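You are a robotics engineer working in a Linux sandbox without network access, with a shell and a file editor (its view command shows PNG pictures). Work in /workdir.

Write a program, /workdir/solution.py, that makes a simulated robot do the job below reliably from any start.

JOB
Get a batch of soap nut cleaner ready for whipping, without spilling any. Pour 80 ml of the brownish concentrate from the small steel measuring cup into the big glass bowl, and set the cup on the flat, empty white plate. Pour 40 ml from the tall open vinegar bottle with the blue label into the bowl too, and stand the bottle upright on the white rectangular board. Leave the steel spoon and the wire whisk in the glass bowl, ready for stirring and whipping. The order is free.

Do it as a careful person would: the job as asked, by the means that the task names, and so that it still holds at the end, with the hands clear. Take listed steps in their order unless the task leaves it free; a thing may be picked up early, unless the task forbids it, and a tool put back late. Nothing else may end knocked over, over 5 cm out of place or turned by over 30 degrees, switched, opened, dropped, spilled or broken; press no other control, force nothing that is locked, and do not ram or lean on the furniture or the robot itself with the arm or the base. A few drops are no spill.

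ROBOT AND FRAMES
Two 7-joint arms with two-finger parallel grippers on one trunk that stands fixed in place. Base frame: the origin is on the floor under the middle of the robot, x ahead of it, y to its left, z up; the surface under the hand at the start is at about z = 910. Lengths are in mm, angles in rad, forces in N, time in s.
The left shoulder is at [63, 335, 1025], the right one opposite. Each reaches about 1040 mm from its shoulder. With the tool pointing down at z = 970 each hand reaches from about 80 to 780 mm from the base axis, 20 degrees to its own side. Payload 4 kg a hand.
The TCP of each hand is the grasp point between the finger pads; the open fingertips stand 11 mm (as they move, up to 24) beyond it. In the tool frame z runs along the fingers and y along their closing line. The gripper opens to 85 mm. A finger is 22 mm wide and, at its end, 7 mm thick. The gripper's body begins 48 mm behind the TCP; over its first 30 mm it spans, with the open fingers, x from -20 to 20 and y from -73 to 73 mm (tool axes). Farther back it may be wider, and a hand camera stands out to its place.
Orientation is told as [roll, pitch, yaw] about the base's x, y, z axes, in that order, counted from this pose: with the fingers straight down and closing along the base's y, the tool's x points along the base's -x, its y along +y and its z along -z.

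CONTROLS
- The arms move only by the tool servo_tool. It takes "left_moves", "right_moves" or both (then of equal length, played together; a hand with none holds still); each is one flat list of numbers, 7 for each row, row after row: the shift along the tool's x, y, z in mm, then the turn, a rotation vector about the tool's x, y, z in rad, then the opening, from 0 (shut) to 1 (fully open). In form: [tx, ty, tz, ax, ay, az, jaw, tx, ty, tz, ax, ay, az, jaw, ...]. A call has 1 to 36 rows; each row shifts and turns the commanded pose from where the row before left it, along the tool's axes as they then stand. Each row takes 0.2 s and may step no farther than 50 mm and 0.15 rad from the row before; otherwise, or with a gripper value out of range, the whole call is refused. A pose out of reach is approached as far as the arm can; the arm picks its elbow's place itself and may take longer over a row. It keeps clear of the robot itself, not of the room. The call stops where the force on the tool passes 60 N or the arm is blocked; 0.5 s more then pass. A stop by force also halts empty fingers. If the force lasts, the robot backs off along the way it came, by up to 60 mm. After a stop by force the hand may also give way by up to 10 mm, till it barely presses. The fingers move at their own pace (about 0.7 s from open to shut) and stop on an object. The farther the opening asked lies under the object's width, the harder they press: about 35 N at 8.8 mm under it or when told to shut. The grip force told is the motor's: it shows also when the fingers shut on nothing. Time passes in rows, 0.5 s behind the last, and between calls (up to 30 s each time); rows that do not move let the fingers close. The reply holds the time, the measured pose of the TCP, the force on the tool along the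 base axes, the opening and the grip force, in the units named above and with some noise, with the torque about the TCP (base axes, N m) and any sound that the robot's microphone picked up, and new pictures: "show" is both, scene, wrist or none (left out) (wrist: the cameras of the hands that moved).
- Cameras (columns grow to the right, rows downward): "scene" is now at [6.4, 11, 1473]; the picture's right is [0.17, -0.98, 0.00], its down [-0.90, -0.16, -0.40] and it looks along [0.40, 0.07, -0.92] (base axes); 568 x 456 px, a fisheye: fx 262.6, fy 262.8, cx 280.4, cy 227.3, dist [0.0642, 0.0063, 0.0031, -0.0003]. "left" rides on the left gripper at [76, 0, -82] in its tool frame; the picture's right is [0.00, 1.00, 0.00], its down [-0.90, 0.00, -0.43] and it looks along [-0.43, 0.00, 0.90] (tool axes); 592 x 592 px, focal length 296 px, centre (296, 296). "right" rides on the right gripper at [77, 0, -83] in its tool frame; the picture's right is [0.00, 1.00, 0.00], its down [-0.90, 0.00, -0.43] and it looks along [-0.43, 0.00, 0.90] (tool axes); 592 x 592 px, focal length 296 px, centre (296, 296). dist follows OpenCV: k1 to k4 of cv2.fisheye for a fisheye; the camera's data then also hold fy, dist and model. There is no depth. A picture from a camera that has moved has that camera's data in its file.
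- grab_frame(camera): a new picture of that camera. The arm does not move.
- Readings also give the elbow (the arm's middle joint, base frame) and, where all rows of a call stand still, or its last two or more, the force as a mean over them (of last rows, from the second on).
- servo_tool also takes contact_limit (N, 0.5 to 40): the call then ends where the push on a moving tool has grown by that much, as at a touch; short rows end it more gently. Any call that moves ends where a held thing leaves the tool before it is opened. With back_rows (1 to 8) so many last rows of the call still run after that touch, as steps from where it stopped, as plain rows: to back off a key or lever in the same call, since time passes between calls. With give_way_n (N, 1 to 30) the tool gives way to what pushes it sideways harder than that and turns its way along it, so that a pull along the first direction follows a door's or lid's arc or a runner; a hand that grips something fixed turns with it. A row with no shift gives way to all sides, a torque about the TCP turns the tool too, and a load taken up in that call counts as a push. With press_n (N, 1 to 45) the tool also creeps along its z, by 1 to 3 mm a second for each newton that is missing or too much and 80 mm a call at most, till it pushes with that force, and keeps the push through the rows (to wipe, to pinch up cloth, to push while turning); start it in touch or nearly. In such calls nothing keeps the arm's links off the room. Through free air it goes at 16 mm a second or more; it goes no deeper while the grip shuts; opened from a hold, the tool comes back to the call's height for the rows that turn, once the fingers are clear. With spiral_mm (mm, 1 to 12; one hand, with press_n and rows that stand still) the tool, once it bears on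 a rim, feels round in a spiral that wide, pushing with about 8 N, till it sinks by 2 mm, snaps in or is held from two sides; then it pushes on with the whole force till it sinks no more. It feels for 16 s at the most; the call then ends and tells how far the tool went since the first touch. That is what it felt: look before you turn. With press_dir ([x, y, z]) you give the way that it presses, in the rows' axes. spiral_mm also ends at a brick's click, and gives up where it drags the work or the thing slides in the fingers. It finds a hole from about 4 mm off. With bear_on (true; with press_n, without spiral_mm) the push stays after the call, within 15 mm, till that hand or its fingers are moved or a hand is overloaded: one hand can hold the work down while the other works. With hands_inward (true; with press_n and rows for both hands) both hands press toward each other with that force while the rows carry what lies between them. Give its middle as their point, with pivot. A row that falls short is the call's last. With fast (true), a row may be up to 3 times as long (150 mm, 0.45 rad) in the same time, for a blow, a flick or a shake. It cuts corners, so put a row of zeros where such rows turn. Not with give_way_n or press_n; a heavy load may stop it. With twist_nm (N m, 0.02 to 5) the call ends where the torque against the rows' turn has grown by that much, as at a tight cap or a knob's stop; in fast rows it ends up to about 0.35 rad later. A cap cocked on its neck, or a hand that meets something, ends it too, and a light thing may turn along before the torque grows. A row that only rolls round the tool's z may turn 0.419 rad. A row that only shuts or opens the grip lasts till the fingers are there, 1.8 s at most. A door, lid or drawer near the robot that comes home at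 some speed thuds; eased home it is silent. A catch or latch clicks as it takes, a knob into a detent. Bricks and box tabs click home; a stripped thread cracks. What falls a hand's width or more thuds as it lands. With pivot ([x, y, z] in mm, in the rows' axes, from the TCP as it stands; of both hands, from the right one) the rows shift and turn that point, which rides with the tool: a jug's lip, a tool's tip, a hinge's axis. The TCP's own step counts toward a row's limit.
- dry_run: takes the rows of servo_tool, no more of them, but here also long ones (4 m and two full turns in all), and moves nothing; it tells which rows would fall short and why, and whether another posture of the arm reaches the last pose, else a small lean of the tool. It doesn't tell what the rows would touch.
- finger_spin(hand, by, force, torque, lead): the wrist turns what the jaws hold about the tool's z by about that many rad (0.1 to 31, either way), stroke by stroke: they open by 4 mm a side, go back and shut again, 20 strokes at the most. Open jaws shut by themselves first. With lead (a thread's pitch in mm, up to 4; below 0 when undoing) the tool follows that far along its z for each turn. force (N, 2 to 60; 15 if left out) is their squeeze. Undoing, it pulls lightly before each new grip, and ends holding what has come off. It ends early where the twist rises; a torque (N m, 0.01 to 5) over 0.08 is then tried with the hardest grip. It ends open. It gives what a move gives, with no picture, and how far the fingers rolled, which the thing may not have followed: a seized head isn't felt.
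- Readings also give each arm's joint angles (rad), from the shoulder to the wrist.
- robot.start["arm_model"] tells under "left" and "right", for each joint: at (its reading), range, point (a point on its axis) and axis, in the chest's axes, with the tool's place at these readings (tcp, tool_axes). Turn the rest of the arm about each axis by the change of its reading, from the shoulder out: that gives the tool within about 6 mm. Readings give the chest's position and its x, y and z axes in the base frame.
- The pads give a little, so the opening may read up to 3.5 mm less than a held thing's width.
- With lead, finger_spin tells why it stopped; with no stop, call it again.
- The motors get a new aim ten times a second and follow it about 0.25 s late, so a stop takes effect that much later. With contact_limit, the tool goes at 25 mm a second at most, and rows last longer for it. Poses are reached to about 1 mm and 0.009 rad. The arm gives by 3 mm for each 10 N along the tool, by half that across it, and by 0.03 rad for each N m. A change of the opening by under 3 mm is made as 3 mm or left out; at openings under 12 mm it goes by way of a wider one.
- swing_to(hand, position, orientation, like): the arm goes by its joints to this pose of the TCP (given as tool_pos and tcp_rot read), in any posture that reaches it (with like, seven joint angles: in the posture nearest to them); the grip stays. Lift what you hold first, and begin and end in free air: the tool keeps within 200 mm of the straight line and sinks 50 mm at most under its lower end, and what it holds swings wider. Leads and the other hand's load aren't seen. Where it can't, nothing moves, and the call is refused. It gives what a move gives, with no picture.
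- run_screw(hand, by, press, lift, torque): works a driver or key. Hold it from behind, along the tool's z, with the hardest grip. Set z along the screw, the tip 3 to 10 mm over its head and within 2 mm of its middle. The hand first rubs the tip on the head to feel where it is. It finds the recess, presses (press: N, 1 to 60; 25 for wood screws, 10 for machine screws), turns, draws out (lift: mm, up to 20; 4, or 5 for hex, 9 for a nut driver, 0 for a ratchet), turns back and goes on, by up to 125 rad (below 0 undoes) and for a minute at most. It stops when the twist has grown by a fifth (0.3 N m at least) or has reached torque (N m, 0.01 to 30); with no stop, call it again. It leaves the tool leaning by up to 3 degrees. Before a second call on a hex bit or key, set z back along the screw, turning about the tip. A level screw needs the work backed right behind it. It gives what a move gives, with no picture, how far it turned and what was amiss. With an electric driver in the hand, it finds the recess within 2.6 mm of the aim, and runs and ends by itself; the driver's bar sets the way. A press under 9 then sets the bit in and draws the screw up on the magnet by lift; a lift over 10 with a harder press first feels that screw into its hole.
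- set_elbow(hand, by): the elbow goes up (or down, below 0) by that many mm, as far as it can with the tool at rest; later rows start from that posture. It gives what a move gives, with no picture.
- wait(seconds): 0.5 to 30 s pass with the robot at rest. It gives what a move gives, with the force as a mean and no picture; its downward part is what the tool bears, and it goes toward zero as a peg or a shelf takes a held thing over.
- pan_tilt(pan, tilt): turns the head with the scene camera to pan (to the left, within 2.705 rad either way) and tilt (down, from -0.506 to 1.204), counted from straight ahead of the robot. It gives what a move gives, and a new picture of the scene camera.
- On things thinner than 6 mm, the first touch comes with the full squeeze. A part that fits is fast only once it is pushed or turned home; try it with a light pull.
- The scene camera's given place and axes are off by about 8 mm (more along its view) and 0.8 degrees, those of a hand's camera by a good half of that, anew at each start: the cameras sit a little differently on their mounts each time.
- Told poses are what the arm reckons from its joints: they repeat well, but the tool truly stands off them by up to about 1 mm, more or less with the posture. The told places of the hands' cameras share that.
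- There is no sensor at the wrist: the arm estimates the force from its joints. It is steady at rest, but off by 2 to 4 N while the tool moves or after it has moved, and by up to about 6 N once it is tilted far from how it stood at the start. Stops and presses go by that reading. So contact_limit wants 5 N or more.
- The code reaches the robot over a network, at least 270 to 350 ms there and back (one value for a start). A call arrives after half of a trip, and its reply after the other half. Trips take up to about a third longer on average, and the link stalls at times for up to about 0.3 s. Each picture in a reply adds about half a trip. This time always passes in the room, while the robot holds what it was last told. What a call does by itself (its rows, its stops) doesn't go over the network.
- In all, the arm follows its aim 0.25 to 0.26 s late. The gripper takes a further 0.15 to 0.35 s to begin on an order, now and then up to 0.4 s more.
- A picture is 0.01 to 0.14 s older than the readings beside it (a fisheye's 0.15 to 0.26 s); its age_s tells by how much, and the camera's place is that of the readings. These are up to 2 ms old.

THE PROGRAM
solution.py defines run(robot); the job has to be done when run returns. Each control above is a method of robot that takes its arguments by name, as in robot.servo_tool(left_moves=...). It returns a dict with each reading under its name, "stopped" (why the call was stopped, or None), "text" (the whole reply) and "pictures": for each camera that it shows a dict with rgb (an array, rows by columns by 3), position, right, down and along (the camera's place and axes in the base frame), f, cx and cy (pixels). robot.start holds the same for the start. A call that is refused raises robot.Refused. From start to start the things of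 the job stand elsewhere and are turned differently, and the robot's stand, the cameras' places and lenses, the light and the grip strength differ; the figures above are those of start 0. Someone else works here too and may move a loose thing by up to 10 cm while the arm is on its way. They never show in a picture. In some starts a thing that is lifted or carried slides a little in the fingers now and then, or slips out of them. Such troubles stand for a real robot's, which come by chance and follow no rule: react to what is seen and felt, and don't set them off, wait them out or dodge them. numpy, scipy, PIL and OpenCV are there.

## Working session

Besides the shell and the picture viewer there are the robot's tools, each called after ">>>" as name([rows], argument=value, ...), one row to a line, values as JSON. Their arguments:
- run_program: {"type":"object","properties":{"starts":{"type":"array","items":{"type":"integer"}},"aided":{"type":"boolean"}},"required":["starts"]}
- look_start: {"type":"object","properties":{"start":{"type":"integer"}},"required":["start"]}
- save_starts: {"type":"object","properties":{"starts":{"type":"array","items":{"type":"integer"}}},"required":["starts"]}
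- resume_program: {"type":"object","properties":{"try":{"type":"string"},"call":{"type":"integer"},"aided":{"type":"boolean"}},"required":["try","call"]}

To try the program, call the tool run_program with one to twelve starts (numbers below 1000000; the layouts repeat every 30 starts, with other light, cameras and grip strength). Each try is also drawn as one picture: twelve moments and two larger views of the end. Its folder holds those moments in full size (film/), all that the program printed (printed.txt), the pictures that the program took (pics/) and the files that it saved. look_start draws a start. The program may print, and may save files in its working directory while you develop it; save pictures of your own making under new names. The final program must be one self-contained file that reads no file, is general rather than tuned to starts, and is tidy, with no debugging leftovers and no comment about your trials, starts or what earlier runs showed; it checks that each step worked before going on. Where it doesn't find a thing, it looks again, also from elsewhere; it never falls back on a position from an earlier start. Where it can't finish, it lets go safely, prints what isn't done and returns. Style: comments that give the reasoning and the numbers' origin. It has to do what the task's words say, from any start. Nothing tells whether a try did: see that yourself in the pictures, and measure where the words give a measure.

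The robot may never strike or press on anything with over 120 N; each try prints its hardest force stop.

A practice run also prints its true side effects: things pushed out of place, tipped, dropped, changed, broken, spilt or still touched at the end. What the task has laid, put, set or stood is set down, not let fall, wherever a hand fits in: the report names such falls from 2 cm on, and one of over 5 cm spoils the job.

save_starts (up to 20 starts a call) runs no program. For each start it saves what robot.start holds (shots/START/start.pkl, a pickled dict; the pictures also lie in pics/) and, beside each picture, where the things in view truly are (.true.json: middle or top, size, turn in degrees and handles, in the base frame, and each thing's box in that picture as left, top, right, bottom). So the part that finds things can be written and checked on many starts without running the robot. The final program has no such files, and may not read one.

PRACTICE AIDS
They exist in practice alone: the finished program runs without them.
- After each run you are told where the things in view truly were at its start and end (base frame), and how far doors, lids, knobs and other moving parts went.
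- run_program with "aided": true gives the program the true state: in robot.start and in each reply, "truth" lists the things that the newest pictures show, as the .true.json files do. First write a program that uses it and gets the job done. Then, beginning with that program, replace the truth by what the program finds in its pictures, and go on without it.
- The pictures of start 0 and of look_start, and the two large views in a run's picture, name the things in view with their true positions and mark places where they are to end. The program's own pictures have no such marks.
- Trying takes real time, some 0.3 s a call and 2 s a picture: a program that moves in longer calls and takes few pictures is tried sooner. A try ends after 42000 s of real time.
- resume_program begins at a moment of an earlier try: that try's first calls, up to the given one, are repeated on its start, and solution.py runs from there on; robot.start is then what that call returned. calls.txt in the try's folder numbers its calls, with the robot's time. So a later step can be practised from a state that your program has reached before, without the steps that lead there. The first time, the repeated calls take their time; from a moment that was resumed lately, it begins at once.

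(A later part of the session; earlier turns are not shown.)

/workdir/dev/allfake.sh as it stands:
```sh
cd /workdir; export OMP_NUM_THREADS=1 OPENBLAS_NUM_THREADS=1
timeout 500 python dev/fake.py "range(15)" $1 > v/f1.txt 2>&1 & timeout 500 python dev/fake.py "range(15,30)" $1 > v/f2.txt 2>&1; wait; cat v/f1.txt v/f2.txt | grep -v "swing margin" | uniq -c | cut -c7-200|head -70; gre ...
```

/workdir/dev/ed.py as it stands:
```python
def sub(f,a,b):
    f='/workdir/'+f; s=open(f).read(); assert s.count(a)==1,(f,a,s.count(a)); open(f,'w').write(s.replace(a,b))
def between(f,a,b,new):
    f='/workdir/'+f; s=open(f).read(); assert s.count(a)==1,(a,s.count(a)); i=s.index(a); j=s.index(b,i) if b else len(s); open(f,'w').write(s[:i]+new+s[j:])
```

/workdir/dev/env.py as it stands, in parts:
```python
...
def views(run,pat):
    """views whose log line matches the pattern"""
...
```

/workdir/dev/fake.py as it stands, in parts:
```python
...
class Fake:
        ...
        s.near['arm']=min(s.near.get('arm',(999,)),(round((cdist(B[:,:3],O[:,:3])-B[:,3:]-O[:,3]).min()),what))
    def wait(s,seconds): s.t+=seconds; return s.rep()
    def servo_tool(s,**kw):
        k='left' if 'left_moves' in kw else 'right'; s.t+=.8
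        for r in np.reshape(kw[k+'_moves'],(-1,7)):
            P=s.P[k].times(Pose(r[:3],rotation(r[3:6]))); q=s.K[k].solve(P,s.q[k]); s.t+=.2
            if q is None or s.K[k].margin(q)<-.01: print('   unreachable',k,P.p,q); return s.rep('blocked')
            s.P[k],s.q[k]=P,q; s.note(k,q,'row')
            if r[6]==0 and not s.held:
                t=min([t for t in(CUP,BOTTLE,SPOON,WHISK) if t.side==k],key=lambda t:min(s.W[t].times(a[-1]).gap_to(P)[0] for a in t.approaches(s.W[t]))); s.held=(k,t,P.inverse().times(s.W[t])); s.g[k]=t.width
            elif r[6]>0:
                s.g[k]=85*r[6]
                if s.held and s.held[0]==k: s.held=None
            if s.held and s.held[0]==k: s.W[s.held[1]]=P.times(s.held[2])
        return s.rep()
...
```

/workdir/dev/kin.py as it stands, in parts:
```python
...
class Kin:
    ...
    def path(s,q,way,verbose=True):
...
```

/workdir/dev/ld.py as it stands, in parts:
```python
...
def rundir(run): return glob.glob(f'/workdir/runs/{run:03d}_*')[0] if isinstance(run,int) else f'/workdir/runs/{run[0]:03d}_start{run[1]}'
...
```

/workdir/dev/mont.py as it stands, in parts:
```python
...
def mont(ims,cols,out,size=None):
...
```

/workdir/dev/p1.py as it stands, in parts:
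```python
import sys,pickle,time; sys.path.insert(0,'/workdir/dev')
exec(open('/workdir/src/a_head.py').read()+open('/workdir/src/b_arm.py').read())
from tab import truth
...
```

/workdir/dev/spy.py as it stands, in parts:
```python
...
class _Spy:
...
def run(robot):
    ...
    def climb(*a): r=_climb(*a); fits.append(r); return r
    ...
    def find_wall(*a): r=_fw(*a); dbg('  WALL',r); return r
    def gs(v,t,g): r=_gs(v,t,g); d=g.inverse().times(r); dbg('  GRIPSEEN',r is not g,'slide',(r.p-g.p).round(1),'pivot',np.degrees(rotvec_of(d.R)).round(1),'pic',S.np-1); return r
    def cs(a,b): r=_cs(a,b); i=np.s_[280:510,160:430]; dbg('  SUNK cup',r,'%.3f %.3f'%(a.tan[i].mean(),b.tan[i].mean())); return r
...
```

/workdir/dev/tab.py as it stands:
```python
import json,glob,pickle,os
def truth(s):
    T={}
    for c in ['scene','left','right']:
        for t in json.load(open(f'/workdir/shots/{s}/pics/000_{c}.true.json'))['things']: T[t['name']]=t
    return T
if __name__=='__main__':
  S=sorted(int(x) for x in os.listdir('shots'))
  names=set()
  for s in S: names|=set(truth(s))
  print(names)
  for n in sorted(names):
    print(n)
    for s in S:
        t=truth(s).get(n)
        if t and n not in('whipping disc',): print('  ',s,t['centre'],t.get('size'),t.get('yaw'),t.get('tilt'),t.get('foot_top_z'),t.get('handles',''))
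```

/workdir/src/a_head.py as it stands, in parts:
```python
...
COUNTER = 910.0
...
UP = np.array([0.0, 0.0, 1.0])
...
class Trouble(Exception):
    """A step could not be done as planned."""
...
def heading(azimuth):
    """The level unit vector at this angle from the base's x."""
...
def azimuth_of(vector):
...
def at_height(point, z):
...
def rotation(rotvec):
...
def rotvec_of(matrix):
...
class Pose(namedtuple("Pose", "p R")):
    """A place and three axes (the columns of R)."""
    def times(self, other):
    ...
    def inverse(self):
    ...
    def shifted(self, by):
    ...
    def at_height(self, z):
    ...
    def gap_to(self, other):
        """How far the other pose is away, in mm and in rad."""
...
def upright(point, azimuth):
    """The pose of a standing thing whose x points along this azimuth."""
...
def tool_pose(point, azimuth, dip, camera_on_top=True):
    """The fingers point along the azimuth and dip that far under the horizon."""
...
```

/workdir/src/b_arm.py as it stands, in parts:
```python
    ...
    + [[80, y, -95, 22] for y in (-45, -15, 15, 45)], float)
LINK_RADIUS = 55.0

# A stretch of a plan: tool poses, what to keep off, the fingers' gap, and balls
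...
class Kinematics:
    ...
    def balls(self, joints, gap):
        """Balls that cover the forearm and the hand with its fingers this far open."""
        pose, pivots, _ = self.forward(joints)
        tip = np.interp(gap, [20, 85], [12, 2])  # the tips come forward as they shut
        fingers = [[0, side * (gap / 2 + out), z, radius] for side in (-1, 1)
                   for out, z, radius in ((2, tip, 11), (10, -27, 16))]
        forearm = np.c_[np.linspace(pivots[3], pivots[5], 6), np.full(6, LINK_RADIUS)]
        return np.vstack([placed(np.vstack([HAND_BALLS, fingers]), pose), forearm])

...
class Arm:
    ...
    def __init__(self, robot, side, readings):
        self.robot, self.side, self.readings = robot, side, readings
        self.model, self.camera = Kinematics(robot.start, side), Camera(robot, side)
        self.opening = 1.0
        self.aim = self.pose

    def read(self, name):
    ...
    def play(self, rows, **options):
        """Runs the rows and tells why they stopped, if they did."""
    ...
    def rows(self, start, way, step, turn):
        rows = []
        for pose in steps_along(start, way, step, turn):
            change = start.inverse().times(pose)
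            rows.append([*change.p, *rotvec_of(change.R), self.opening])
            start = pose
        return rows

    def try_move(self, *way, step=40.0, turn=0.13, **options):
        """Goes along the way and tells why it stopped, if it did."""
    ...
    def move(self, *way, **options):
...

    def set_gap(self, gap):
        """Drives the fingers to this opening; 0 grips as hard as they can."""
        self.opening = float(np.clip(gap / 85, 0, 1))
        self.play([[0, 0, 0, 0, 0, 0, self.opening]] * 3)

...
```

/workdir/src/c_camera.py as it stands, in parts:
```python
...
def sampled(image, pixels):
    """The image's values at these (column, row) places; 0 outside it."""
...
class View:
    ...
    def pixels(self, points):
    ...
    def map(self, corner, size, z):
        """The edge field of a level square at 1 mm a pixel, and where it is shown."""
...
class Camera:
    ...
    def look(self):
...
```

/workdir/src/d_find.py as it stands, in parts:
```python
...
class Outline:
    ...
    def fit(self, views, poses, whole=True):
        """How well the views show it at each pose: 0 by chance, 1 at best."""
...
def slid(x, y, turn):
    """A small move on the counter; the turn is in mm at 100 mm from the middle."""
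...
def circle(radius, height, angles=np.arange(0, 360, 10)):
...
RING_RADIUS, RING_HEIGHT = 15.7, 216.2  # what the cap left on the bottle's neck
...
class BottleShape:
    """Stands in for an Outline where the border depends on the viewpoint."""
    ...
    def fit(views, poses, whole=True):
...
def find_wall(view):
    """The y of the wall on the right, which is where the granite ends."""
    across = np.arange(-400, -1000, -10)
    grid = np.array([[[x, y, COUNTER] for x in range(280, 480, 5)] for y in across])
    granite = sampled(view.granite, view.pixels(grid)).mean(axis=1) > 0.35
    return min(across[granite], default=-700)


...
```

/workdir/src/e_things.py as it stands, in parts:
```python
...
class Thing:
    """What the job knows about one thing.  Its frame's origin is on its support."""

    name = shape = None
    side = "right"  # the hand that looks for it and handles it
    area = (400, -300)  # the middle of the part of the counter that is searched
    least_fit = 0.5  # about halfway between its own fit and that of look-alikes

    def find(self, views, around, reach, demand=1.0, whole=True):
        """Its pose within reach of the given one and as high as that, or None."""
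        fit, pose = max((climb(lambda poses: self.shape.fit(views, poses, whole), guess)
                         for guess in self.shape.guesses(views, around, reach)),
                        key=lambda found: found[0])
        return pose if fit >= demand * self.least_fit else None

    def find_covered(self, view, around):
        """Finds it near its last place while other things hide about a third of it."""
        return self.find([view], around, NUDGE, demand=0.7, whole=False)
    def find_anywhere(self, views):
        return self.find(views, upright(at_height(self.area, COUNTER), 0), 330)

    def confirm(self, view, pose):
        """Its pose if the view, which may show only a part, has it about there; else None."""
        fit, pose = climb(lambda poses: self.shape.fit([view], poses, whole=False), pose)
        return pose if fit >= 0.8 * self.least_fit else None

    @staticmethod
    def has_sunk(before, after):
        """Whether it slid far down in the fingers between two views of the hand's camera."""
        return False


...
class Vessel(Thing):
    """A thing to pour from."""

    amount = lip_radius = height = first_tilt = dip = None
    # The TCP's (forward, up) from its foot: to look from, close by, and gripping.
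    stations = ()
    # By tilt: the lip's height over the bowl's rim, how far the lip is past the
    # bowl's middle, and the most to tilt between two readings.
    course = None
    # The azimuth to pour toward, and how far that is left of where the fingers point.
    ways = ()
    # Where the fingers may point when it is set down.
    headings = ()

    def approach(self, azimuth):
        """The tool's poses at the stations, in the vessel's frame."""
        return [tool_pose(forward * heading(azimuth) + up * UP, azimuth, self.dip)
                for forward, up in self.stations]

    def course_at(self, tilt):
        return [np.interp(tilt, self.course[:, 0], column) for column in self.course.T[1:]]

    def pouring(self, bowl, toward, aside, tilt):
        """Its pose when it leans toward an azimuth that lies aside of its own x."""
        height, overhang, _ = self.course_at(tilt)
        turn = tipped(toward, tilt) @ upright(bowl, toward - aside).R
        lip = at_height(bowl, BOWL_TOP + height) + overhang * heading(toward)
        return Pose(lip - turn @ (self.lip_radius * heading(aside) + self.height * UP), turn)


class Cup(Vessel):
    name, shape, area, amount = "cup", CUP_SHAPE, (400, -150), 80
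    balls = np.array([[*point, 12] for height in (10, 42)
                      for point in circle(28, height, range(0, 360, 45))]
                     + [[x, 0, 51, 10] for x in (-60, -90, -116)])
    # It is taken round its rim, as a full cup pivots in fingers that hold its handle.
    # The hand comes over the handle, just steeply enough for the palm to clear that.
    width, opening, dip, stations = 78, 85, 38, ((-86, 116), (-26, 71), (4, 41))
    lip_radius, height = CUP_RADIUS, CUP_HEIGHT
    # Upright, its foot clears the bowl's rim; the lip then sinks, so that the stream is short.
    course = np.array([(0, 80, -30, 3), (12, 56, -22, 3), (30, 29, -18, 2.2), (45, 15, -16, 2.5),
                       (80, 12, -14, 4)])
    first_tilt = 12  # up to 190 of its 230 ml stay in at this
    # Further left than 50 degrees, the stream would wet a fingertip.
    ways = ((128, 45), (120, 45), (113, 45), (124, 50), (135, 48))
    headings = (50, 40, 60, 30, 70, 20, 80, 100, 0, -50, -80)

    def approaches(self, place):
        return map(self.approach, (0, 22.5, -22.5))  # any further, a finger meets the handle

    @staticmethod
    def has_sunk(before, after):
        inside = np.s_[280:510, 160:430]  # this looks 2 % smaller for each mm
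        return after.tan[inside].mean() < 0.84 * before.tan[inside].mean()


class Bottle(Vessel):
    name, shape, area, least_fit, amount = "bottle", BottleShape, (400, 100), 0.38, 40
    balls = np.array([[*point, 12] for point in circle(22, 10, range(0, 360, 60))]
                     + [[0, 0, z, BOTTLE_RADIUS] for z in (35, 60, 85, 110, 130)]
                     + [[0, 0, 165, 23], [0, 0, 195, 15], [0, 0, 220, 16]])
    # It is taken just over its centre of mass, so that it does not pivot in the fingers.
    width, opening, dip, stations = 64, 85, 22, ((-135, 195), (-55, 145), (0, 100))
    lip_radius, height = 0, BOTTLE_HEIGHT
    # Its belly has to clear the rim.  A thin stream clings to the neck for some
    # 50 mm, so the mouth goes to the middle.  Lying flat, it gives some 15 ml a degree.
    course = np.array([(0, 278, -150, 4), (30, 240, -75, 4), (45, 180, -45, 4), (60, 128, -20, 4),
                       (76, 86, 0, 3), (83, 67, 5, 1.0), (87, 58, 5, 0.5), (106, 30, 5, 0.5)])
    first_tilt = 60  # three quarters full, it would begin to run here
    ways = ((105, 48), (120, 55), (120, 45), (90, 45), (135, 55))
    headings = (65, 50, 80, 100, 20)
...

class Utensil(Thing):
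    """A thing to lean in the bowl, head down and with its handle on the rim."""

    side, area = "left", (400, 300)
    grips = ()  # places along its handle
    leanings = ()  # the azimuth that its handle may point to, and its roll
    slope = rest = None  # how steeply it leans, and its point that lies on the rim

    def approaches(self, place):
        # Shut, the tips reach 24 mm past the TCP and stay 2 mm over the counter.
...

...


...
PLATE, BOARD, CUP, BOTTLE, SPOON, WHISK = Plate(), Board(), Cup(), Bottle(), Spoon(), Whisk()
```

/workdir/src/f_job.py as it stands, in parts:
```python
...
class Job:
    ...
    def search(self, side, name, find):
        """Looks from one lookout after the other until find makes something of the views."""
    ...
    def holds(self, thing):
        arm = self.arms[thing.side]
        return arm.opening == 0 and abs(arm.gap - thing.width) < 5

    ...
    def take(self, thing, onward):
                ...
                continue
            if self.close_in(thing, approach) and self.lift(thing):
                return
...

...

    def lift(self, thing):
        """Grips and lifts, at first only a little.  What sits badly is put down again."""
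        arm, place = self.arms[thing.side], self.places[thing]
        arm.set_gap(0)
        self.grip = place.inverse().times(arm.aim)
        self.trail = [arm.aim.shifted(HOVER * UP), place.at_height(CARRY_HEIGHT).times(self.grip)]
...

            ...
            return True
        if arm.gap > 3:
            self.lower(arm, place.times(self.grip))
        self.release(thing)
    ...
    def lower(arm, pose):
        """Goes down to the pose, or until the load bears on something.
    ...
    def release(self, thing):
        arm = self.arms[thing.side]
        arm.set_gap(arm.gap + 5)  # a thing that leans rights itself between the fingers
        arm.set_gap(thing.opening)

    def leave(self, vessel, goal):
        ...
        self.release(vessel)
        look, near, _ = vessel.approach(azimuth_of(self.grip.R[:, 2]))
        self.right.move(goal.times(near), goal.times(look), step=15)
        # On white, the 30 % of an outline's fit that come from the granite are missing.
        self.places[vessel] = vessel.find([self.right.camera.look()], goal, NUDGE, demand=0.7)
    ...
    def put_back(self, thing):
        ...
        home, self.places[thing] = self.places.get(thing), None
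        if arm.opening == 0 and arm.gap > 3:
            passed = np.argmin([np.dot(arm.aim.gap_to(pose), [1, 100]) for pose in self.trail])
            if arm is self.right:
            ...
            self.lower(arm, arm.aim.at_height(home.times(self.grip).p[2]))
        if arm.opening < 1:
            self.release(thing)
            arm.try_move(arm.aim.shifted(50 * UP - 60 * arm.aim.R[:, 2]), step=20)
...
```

View /workdir/v/a.png

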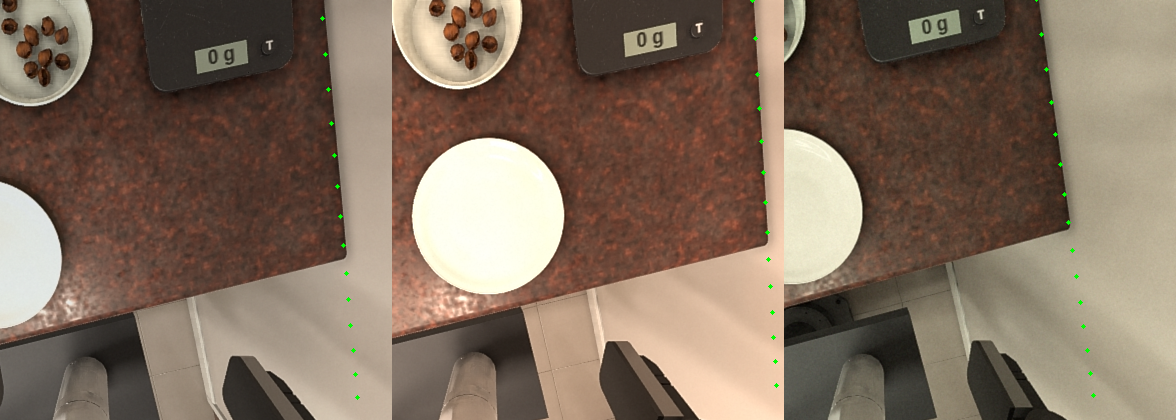

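```bash
cd /workdir && python - <<'EOF'
import sys; sys.path.insert(0,'dev')
from ed import *
between('src/d_find.py','    """The y of the wall on the right','    return min(across[granite]','''    """The y of the pale wall on the right, which is where the dark granite ends."""
    across = np.arange(-400, -1000, -10)
    grid = np.array([[[x, y, COUNTER] for x in range(280, 480, 5)] for y in across])
    granite = np.median(sampled(view.logs, view.pixels(grid))[..., 2], axis=1) < -1.0
''')
sub('src/b_arm.py','LINK_RADIUS = 55.0\n','FOREARM_RADII = [85, 65, 55, 55, 55, 55]  # from the elbow, whose housing stands out, to the wrist\n')
sub('src/b_arm.py','np.full(6, LINK_RADIUS)','FOREARM_RADII')
sub('src/b_arm.py','        self.opening = 1.0\n','        self.opening, self.gripping = 85.0, False\n')
sub('src/b_arm.py','rows.append([*change.p, *rotvec_of(change.R), self.opening])','rows.append([*change.p, *rotvec_of(change.R), self.opening / 85])')
between('src/b_arm.py','    def set_gap(self, gap):','    def wait(','''    def set_gap(self, gap, gripping=False):
        self.opening, self.gripping = min(gap, 85), gripping
        self.play([[0, 0, 0, 0, 0, 0, self.opening / 85]] * 3)

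    def is_loaded(self):
        """Whether anything keeps the fingers apart, once they have had time to shut."""
        if self.gripping:
            self.wait(1.0)
        return self.gripping and self.gap > self.opening + 3

''')
sub('src/e_things.py','''    least_fit = 0.5  # about halfway between its own fit and that of look-alikes
''','''    least_fit = 0.5  # about halfway between its own fit and that of look-alikes
    # The fingers' gap: when they hold it, to come round it, and the one asked for to grip it.
    width, opening, squeeze = None, 85, 0
''')
sub('src/e_things.py','''    width, opening, dip, stations = 78, 85, 38, ((-86, 116), (-26, 71), (4, 41))
''','''    dip, stations = 38, ((-86, 116), (-26, 71), (4, 41))
    width, squeeze = 78, 64  # the full force, but should it slip, they don't flick it away
''')
sub('src/e_things.py','width, opening, dip, stations = 64, 85, 22,','width, dip, stations = 64, 22,')
between('src/e_things.py','        inside = np.s_[280:510','class Bottle','''        def liquid(view):  # it looks 2 % smaller for each mm
            hue = cv2.blur(view.logs[..., 0] - view.logs[..., 2], (5, 5))
            return np.mean(np.abs(hue[280:510, 160:430] - np.median(hue[360:440, 250:340])) < 0.2)

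        return liquid(after) < 0.84 * liquid(before)


''')
sub('src/f_job.py','return arm.opening == 0 and abs(arm.gap - thing.width) < 5','return arm.gripping and arm.opening == thing.squeeze and abs(arm.gap - thing.width) < 5')
sub('src/f_job.py','        arm.set_gap(0)\n','        arm.set_gap(thing.squeeze, gripping=True)\n')
sub('src/f_job.py','        if arm.gap > 3:\n            self.lower(arm, place','        if arm.is_loaded():\n            self.lower(arm, place')
sub('src/f_job.py','        if arm.opening == 0 and arm.gap > 3:\n','        if arm.is_loaded():\n')
sub('src/f_job.py','        if arm.opening < 1:\n','        if arm.opening < 85:\n')
sub('src/f_job.py','''        arm.set_gap(arm.gap + 5)  # a thing that leans rights itself between the fingers
''','''        if arm.gap + 10 < thing.opening:
            arm.set_gap(arm.gap + 5)  # a thing that leans rights itself between the fingers
''')
sub('dev/fake.py',"if r[6]==0 and not s.held:","shut=r[6]==0 or r[6]==64/85\n            if shut and not s.held:")
sub('dev/fake.py',"elif r[6]>0:","elif not shut:")
EOF
cat > dev/s1.py <<'EOF'
exec(open('/workdir/dev/env.py').read())
def liquid(view):
    hue = cv2.blur(view.logs[..., 0] - view.logs[..., 2], (5, 5))
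    return np.mean(np.abs(hue[280:510, 160:430] - np.median(hue[360:440, 250:340])) < 0.2)
for run in [(10,s) for s in(1,5,8,10,19,20)]+[(11,s) for s in (30,3,4,7,12,29)]:
    V=[v for v in views(run,'lift.*grab_frame right') if abs(v.told.R[2,2]+.895)<.02]
    print(run,*['%d:%.2f'%(v.call,liquid(v)) for v in V])
EOF
python dev/s1.py;  bash dev/allfake.sh | sed 's/BIGSWING.//g; s/take-spoon[^ ]*//; s/do_utensil-spoon[^ ]*//; s/([0-9]s)//g' | cut -c1-150
```

```text
(10, 1) 20:0.72 22:0.75 24:0.74
(10, 5) 20:0.77 22:0.79 24:0.78
(10, 8) 19:0.75 21:0.76 23:0.75
(10, 10) 20:0.70 22:0.72 24:0.70
(10, 19) 20:0.75 22:0.76 24:0.77
(10, 20) 19:0.70 21:0.73 23:0.72
(11, 30) 16:0.78 18:0.82 20:0.80 35:0.70 37:0.60 48:0.70 50:0.73 52:0.81 107:0.78 109:0.80 111:0.77 339:0.67 341:0.70 343:0.77 357:0.53
(11, 3) 16:0.77 18:0.80 20:0.79 35:0.73 37:0.76 39:0.86 94:0.78 96:0.81 98:0.80 350:0.70 352:0.71 354:0.77
(11, 4) 16:0.77 18:0.78 20:0.76 34:0.72 36:0.76 38:0.84 94:0.77 96:0.77 98:0.75 320:0.68 322:0.71 324:0.77 338:0.47 340:0.52 342:0.64
(11, 7) 16:0.80 18:0.81 20:0.86 35:0.76 37:0.79 45:0.74 47:0.62 58:0.76 60:0.79 62:0.86
(11, 12) 16:0.77 18:0.79 20:0.78 34:0.65 36:0.69 38:0.81 91:0.77 93:0.79 95:0.79 321:0.66 323:0.69 325:0.78 339:0.45 341:0.54 343:0.63
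(11, 29) 16:0.81 18:0.82 20:0.82 35:0.75 37:0.77 39:0.84 96:0.83 98:0.85 100:0.84 322:0.71 324:0.73 326:0.79 340:0.50 342:0.59 344:0.66
1 0 t=244 wall61r arm36r  c@50 b@65
1 1 t=246 wall38r arm36r  hover-cup:1.00#2 c@40 take-bottle:0.78#31 hover-bottle:1.00#3 b@80
1 2 t=247 wall37r arm28r   take-cup:0.99#2 pour-cup:0.59#10 hover-cup:1.00#4 c@30 hover-bottle:1.00#2 b@50
1 3 t=250 wall82r arm36r  hover-cup:0.66#3 c@60 hover-bottle:1.00#2 b@50 do_utensil-whisk:0.68#5 
1 4 t=247 wall39r arm36r  c@50 b@65
1 5 t=241 wall50r arm36r   hover-cup:0.77#5 c@70 b@65
1 6 t=245 wall49r arm36r  hover-cup:0.99#3 c@60 b@65  
1 7 t=242 wall39r arm36r  c@50 b@65
1 8 t=245 wall39r arm36r  c@50 b@65  
1 9 t=250 wall66r arm36r  hover-cup:1.00#4 c@30 b@65  
1 10 t=244 wall50r arm28r   take-cup:0.99#2 pour-cup:0.59#10 c@50 b@65  
1 11 t=251 wall36r arm36r  c@50 hover-bottle:1.00#2 b@50  
1 12 t=245 wall40r arm36r  c@50 b@65  
1 13 t=244 wall38r arm36r  hover-cup:0.99#4 c@30 b@65  
1 14 t=248 wall38r arm36r  c@50 hover-bottle:1.00#3 b@80  
1 15 t=250 wall43r arm36r  hover-cup:1.00#3 c@60 take-bottle:0.78#11 b@65
1 16 t=240 wall45r arm36r   c@50 take-bottle:0.78#11 b@65
1 17 t=248 wall53r arm36r   hover-cup:1.00#3 c@60 b@65  
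1 18 t=246 wall75s arm36r   hover-cup:1.00#4 c@30 take-bottle:0.78#11 b@65
1 19 t=246 wall26r arm36r   hover-cup:0.42#33 c@60 take-bottle:0.78#31 hover-bottle:1.00#3 b@80
1 20 t=242 wall31r arm36r  c@50 hover-bottle:1.00#3 b@80
1 21 t=244 wall31r arm36r  hover-cup:1.00#4 c@30 b@65
1 22 t=243 wall53r arm36r  c@50 b@65  
1 23 t=243 wall56r arm36r  hover-cup:1.00#2 c@40 b@65
1 24 t=246 wall63r arm36r   hover-cup:0.99#4 c@30 b@65  
1 25 t=244 wall77r arm36r  c@50 take-bottle:0.78#11 b@65
1 26 t=248 wall36r arm36r  hover-cup:1.00#3 c@60 hover-bottle:1.00#2 b@50  
1 27 t=251 wall68r arm36r   hover-cup:1.00#2 c@40 b@65  
1 28 t=249 wall31r arm28r   take-cup:0.99#2 pour-cup:0.59#10 hover-cup:0.73#2 c@40 hover-bottle:1.00#2 b@50  
1 29 t=245 wall31r arm36r  c@50 hover-bottle:1.00#3 b@80  
```

```bash
cd /workdir && python - <<'EOF'
import sys; sys.path.insert(0,'dev')
from ed import *
sub('src/e_things.py','# it looks 2 % smaller for each mm','# it looks 1.3 % smaller for each mm')
sub('src/e_things.py','0.84 * liquid(before)','0.9 * liquid(before)')
EOF
cat > dev/s2.py <<'EOF'
exec(open('/workdir/dev/env.py').read())
ims=[]
for run in [(10,s) for s in(1,5,8,10,19,20)]:
    V=[v for v in views(run,'(close_in|lift)<take grab_frame right') if abs(v.told.R[2,2]+.737)<.03][:2]
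    P=upright(at_height(truth(run[1])['vinegar bottle']['centre'],910),0); h=heading(azimuth_of(V[0].told.R[:,2])); sd=np.cross(UP,h)
    for v in V:
        print(run,'fit %.2f'%climb(lambda ps:BottleShape.fit([v],ps),P)[0],'off',*['%.2f'%climb(lambda ps:BottleShape.fit([v],ps),P.shifted(d))[0] for d in(30*sd,-30*sd,60*sd,30*h,-30*h,-60*h)])
        if run[1] in(1,8,19): ims.append(np.ascontiguousarray(v.rgb[...,::-1]))
mont(ims[::2]+ims[1::2],3,'v/a.png',(360,360))
EOF
python dev/s2.py; grep -B12 -A3 -m2 "TRUE [0-9]* spoon" runs/008_start11/log.txt | tail -12 | sed 's/q\[[^]]*\]//' | cut -c1-130
```

```text
(10, 1) fit 0.78 off 0.13 0.24 0.17 0.30 0.32 0.22
(10, 1) fit 0.06 off 0.02 0.00 0.02 0.06 0.00 0.00
(10, 5) fit 0.84 off 0.00 0.25 0.14 0.44 0.23 0.14
(10, 5) fit 0.12 off 0.06 0.04 0.05 0.19 0.00 0.00
(10, 8) fit 0.73 off 0.29 0.24 0.00 0.28 0.25 0.03
(10, 8) fit 0.15 off 0.10 0.06 0.02 0.18 0.00 0.00
(10, 10) fit 0.83 off 0.38 0.28 0.22 0.40 0.37 0.15
(10, 10) fit 0.10 off 0.07 0.00 0.03 0.17 0.04 0.00
(10, 19) fit 0.85 off 0.34 0.17 0.19 0.36 0.28 0.19
(10, 19) fit 0.07 off 0.05 0.02 0.04 0.07 0.00 0.00
(10, 20) fit 0.73 off 0.23 0.39 0.00 0.27 0.32 0.07
(10, 20) fit 0.09 off 0.00 0.05 0.00 0.15 0.00 0.00
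CALL 121 t=236.3 real=1977 close_in<take servo_tool left [464.7 206.1 1044.1]  F[1.4 -1.9 0.9] gap 30.4  
CALL 122 t=240.3 real=1982 close_in<take servo_tool left [455.7 188.2 971.0]  F[0.0 -0.5 0.9] gap 29.9  
CALL 123 t=240.3 real=1984 close_in<take grab_frame left PIC 48
  SEE confirm spoon ok fit 0.74 other 0.00 [465.9 205.3 910. ] 62.9 err -0.2 -1.1 -0.1 pic 48
CALL 124 t=243.3 real=1988 close_in<take servo_tool left [455.5 188.4 935.7]  F[0.6 1.0 2.5] gap 29.9  
CALL 125 t=243.3 real=1991 close_in<take grab_frame left PIC 49
  SEE confirm spoon ok fit 0.75 other 0.00 [467.7 209.4 910. ] 63.0 err 4.3 -0.8 0.0 pic 49
CALL 126 t=246.0 real=1995 take<do_utensil servo_tool left [455.6 188.3 935.7]  F[0.5 1.1 2.5] gap 9.5  
  TRUE 126 spoon [465.0, 206.0, 919.0] 62.0 0 [910.0, 928.0]
CALL 127 t=249.3 real=2000 take<do_utensil servo_tool left [455.6 188.4 1068.4]  F[1.8 -1.4 -1.7] gap 9.5  
  TRUE 127 spoon [465.0, 206.0, 1052.0] 62.0 0 [1043.0, 1061.0]
CALL 128 t=249.3 real=2003 held_pose<do_utensil grab_frame left PIC 50
```

View /workdir/v/a.png

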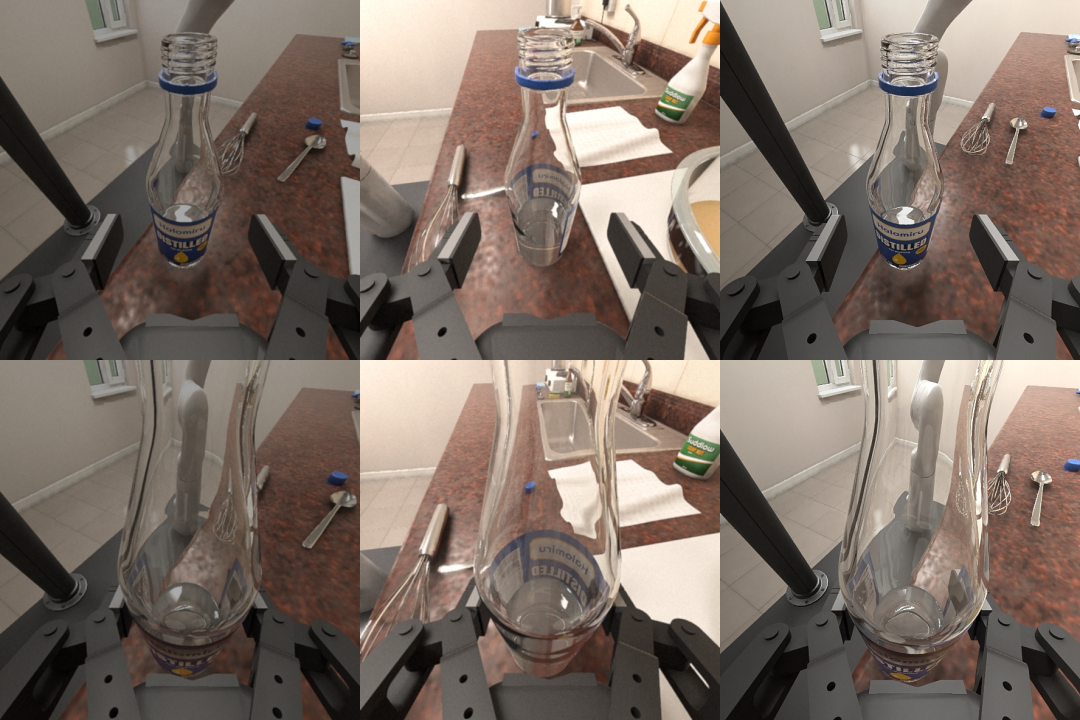

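```bash
cd /workdir && python - <<'EOF'
import sys; sys.path.insert(0,'dev')
from ed import *
sub('src/e_things.py','''    width, dip, stations = 64, 22, ((-135, 195), (-55, 145), (0, 100))
''','''    # The fingers come round it in steps too short to topple it, with the ring in view.
    width, dip = 64, 22
    stations = ((-135, 195), (-95, 168), (-55, 147), (-25, 145), (0, 140), (0, 100))
    ring = np.vstack([circle(RING_RADIUS, RING_HEIGHT + rise) for rise in (-1.5, 0, 1.5)])
''')
between('src/e_things.py','''    @staticmethod
    def has_sunk(before, after):
        neck''','class Utensil','''    def ring_fit(self, view, poses):
        """How blue the view is where the ring's nearer half would be at each pose."""
        points = np.array([pose.points(self.ring) for pose in poses])
        distances = np.linalg.norm(points[0] - view.pose.p, axis=1)
        return sampled(view.blue, view.pixels(points[:, distances < distances.mean()])).mean(axis=1)

    def confirm(self, view, pose):
        fit, pose = climb(lambda poses: self.ring_fit(view, poses), pose)
        return pose if fit >= 0.6 else None

    @staticmethod
    def has_sunk(before, after):
        neck = np.s_[:200, 230:360]  # after 15 mm the ring shows here
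        return after.blue[neck].mean() > before.blue[neck].mean() + 0.06

    def grip_seen(self, view, tool, grip):
        """The tool's pose in its frame, by where a view from the side has its ring.

        Between two pads it can only slide, and pivot about their closing line.
        """
        grips = [Pose(grip.p + slide * UP, grip.R @ rotation([0, np.radians(pivot), 0]))
                 for slide in range(-2, 34) for pivot in range(-16, 17)]
        fits = self.ring_fit(view, [tool.times(other.inverse()) for other in grips])
        return grips[fits.argmax()] if fits.max() > 0.3 else grip


''')
sub('src/e_things.py',"# The TCP's (forward, up) from its foot: to look from, close by, and gripping.","# The TCP's (forward, up) from its foot, from where it looks to where it grips.")
between('src/f_job.py','            if self.close_in(thing, approach) and self.lift(thing):','    def lift(self, thing):','''            passed = []
            if self.close_in(thing, approach, passed) and self.lift(thing):
                return
            arm.move(*[pose.at_height(max(pose.p[2], arm.aim.p[2])) for pose in passed[::-1]], step=15)
            arm.set_gap(85)
        raise Trouble(f"the {thing.name} could not be picked up")

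    def close_in(self, thing, approach, passed):
        """Brings the fingers round the thing, as long as it is seen to stay where it was."""
        arm, grip = self.arms[thing.side], approach[-1]
        if thing.opening < 85:
            arm.set_gap(thing.opening)
        for pose in approach[1:]:
            place = self.places[thing]
            passed.append(arm.aim)
            if arm.try_move(place.times(pose), step=10, contact_limit=10):
                return False
            if thing is BOTTLE and pose is grip:
                break  # its ring is out of the picture by now
            seen = thing.confirm(arm.camera.look(), place)
            if not seen or abs(seen.times(grip).inverse().times(place.times(grip)).p[1]) > 7:
                return False
            if isinstance(thing, Vessel) and pose is not grip:
                self.places[thing] = seen  # the cup leaves the fingers only 3 mm a side
        return True

''')
sub('src/f_job.py','''        look, near, _ = vessel.approach(azimuth_of(self.grip.R[:, 2]))
        self.right.move(goal.times(near), goal.times(look), step=15)
''','''        self.right.move(*map(goal.times, vessel.approach(azimuth_of(self.grip.R[:, 2]))[-2::-1]), step=15)
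''')
sub('dev/spy.py','def gs(v,t,g): r=_gs(v,t,g)','def gs(v,t,g): r=_gs(BOTTLE,v,t,g)')
EOF
cat > dev/s2.py <<'EOF'
exec(open('/workdir/dev/env.py').read())
for run in [(10,s) for s in(1,5,8,10,19,20)]+[(11,s) for s in (30,3,4,7,12,29)]:
    v=[v for v in views(run,'close_in<take grab_frame right') if abs(v.told.R[2,2]+.737)<.03][0]
    h=azimuth_of(v.told.R[:,2]); P=upright(at_height(truth(run[1]%30)['vinegar bottle']['centre'],910),h)
    F=lambda ps:BOTTLE.ring_fit(v,ps)
    r=[climb(F,P.times(slid(*d,0))) for d in((0,0),(4,4),(-4,-4))]
    print(run,'fit %.2f'%r[0][0],*[P.inverse().times(x[1]).p[:2].round(1) for x in r],'off',*['%.2f'%climb(F,P.times(slid(*d,0)))[0] for d in((0,25),(0,-25),(0,60),(30,0),(-30,0),(-60,0),(60,0))])
EOF
python dev/s2.py
```

```text
(10, 1) fit 0.65 [-1.7 -1.3] [-1.7 -1.3] [-1.7 -1.3] off 0.21 0.27 0.00 0.02 0.00 0.00 0.01
(10, 5) fit 0.76 [1.1 0.9] [1.1 0.9] [0.8 2.2] off 0.34 0.24 0.00 0.09 0.11 0.04 0.01
(10, 8) fit 0.72 [-1.1 -0.8] [-1.2 -0.8] [-1.1 -0.8] off 0.27 0.27 0.00 0.00 0.00 0.04 0.00
(10, 10) fit 0.84 [2. 0.] [2. 0.] [ 2.  -0.2] off 0.33 0.32 0.00 0.10 0.17 0.05 0.03
(10, 19) fit 0.74 [-1.  -0.5] [-1.2  0.8] [-1.2  0.9] off 0.24 0.28 0.00 0.01 0.00 0.15 0.02
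(10, 20) fit 0.71 [-0.8 -0.2] [-0.8 -0.2] [-0.8 -0.2] off 0.27 0.25 0.00 0.05 0.17 0.02 0.00
(11, 30) fit 0.72 [-5.9  0.6] [-5.4 -2.2] [-5.8  0.5] off 0.29 0.29 0.00 0.01 0.22 0.03 0.03
(11, 3) fit 0.73 [1.  0.2] [1.  0.2] [1.  0.2] off 0.32 0.29 0.00 0.08 0.07 0.06 0.00
(11, 4) fit 0.75 [ 0.  -1.2] [ 0.2 -1.3] [ 0.  -1.2] off 0.24 0.29 0.00 0.07 0.00 0.12 0.04
(11, 7) fit 0.54 [-0.9 -1.6] [-1.  -1.5] [-0.9 -1.6] off 0.26 0.28 0.00 0.01 0.01 0.00 0.00
(11, 12) fit 0.70 [-1.2 -1.6] [-1.5  0.9] [-1.2 -1.6] off 0.23 0.28 0.00 0.01 0.08 0.02 0.01
(11, 29) fit 0.78 [ 0.7 -0.4] [ 0.7 -0.4] [ 0.7 -0.5] off 0.33 0.33 0.00 0.08 0.10 0.02 0.01
```

```bash
cd /workdir && python - <<'EOF'
import sys; sys.path.insert(0,'dev')
from ed import *
sub('src/e_things.py','''        return sampled(view.blue, view.pixels(points[:, distances < distances.mean()])).mean(axis=1)
''','''        blue = sampled(view.blue, view.pixels(points[:, distances < distances.mean()]))
        return np.sqrt(blue).mean(axis=1)  # a pale whole counts for more than a vivid half
''')
sub('src/f_job.py','if isinstance(thing, Vessel) and pose is not grip:','if thing is CUP and pose is not grip:')
EOF
cat >> dev/s2.py <<'EOF'
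for run in [(10,s) for s in(1,5,8,10,19,20)]:
    v=views(run,r'\d do_bottle grab_frame left')[-1]
    l=[l for l in open(rundir(run)+'/log.txt') if 'carry<hover' in l][-1]; p=np.array(re.search(r'right \[([^\]]*)\]',l).group(1).split(),float)
    az=azimuth_of(views(run,'leave<do_bottle')[-1].told.R[:,2]); tool=tool_pose(p,az,22); grip=tool_pose([0,0,100],0,22)
    g=BOTTLE.grip_seen(v,tool,grip); print(run,g.p,np.degrees(g.gap_to(grip)[1]).round(1),BOTTLE.ring_fit(v,[tool.times(g.inverse())]))
EOF
python dev/s2.py | sed 's/\] \[.*\] off/] off/'
```

```text
(10, 1) fit 0.71 [-1.5 -1.3] off 0.24 0.19 0.00 0.02 0.00 0.01 0.02
(10, 5) fit 0.79 [2.6 1.6] off 0.35 0.23 0.00 0.12 0.12 0.07 0.02
(10, 8) fit 0.76 [-1.  -0.7] off 0.31 0.21 0.00 0.01 0.00 0.08 0.00
(10, 10) fit 0.91 [ 2.5 -0.2] off 0.34 0.33 0.00 0.16 0.18 0.07 0.06
(10, 19) fit 0.77 [-0.7 -0.5] off 0.25 0.19 0.00 0.05 0.00 0.01 0.04
(10, 20) fit 0.76 [-0.8 -0.2] off 0.29 0.22 0.00 0.07 0.16 0.04 0.00
(11, 30) fit 0.76 [-5.7  0.6] off 0.20 0.34 0.00 0.04 0.27 0.06 0.06
(11, 3) fit 0.78 [1.3 0.3] off 0.34 0.31 0.00 0.09 0.07 0.06 0.01
(11, 4) fit 0.79 [ 0.6 -1.1] off 0.23 0.22 0.00 0.13 0.00 0.09 0.08
(11, 7) fit 0.62 [-1.  -1.7] off 0.29 0.30 0.00 0.04 0.02 0.01 0.00
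(11, 12) fit 0.75 [-0.9 -1.3] off 0.20 0.22 0.00 0.03 0.09 0.04 0.03
(11, 29) fit 0.82 [ 1.  -0.2] off 0.35 0.35 0.00 0.13 0.10 0.05 0.03
(10, 1) [ 0.  0. 99.] 1.0 [0.84]
(10, 5) [  0.   0. 105.] 0.0 [0.7]
(10, 8) [  0.   0. 100.] 0.0 [0.81]
(10, 10) [ 0.  0. 99.] 0.0 [0.83]
(10, 19) [  0.   0. 100.] 0.0 [0.85]
(10, 20) [ 0.  0. 98.] 0.0 [0.82]
```

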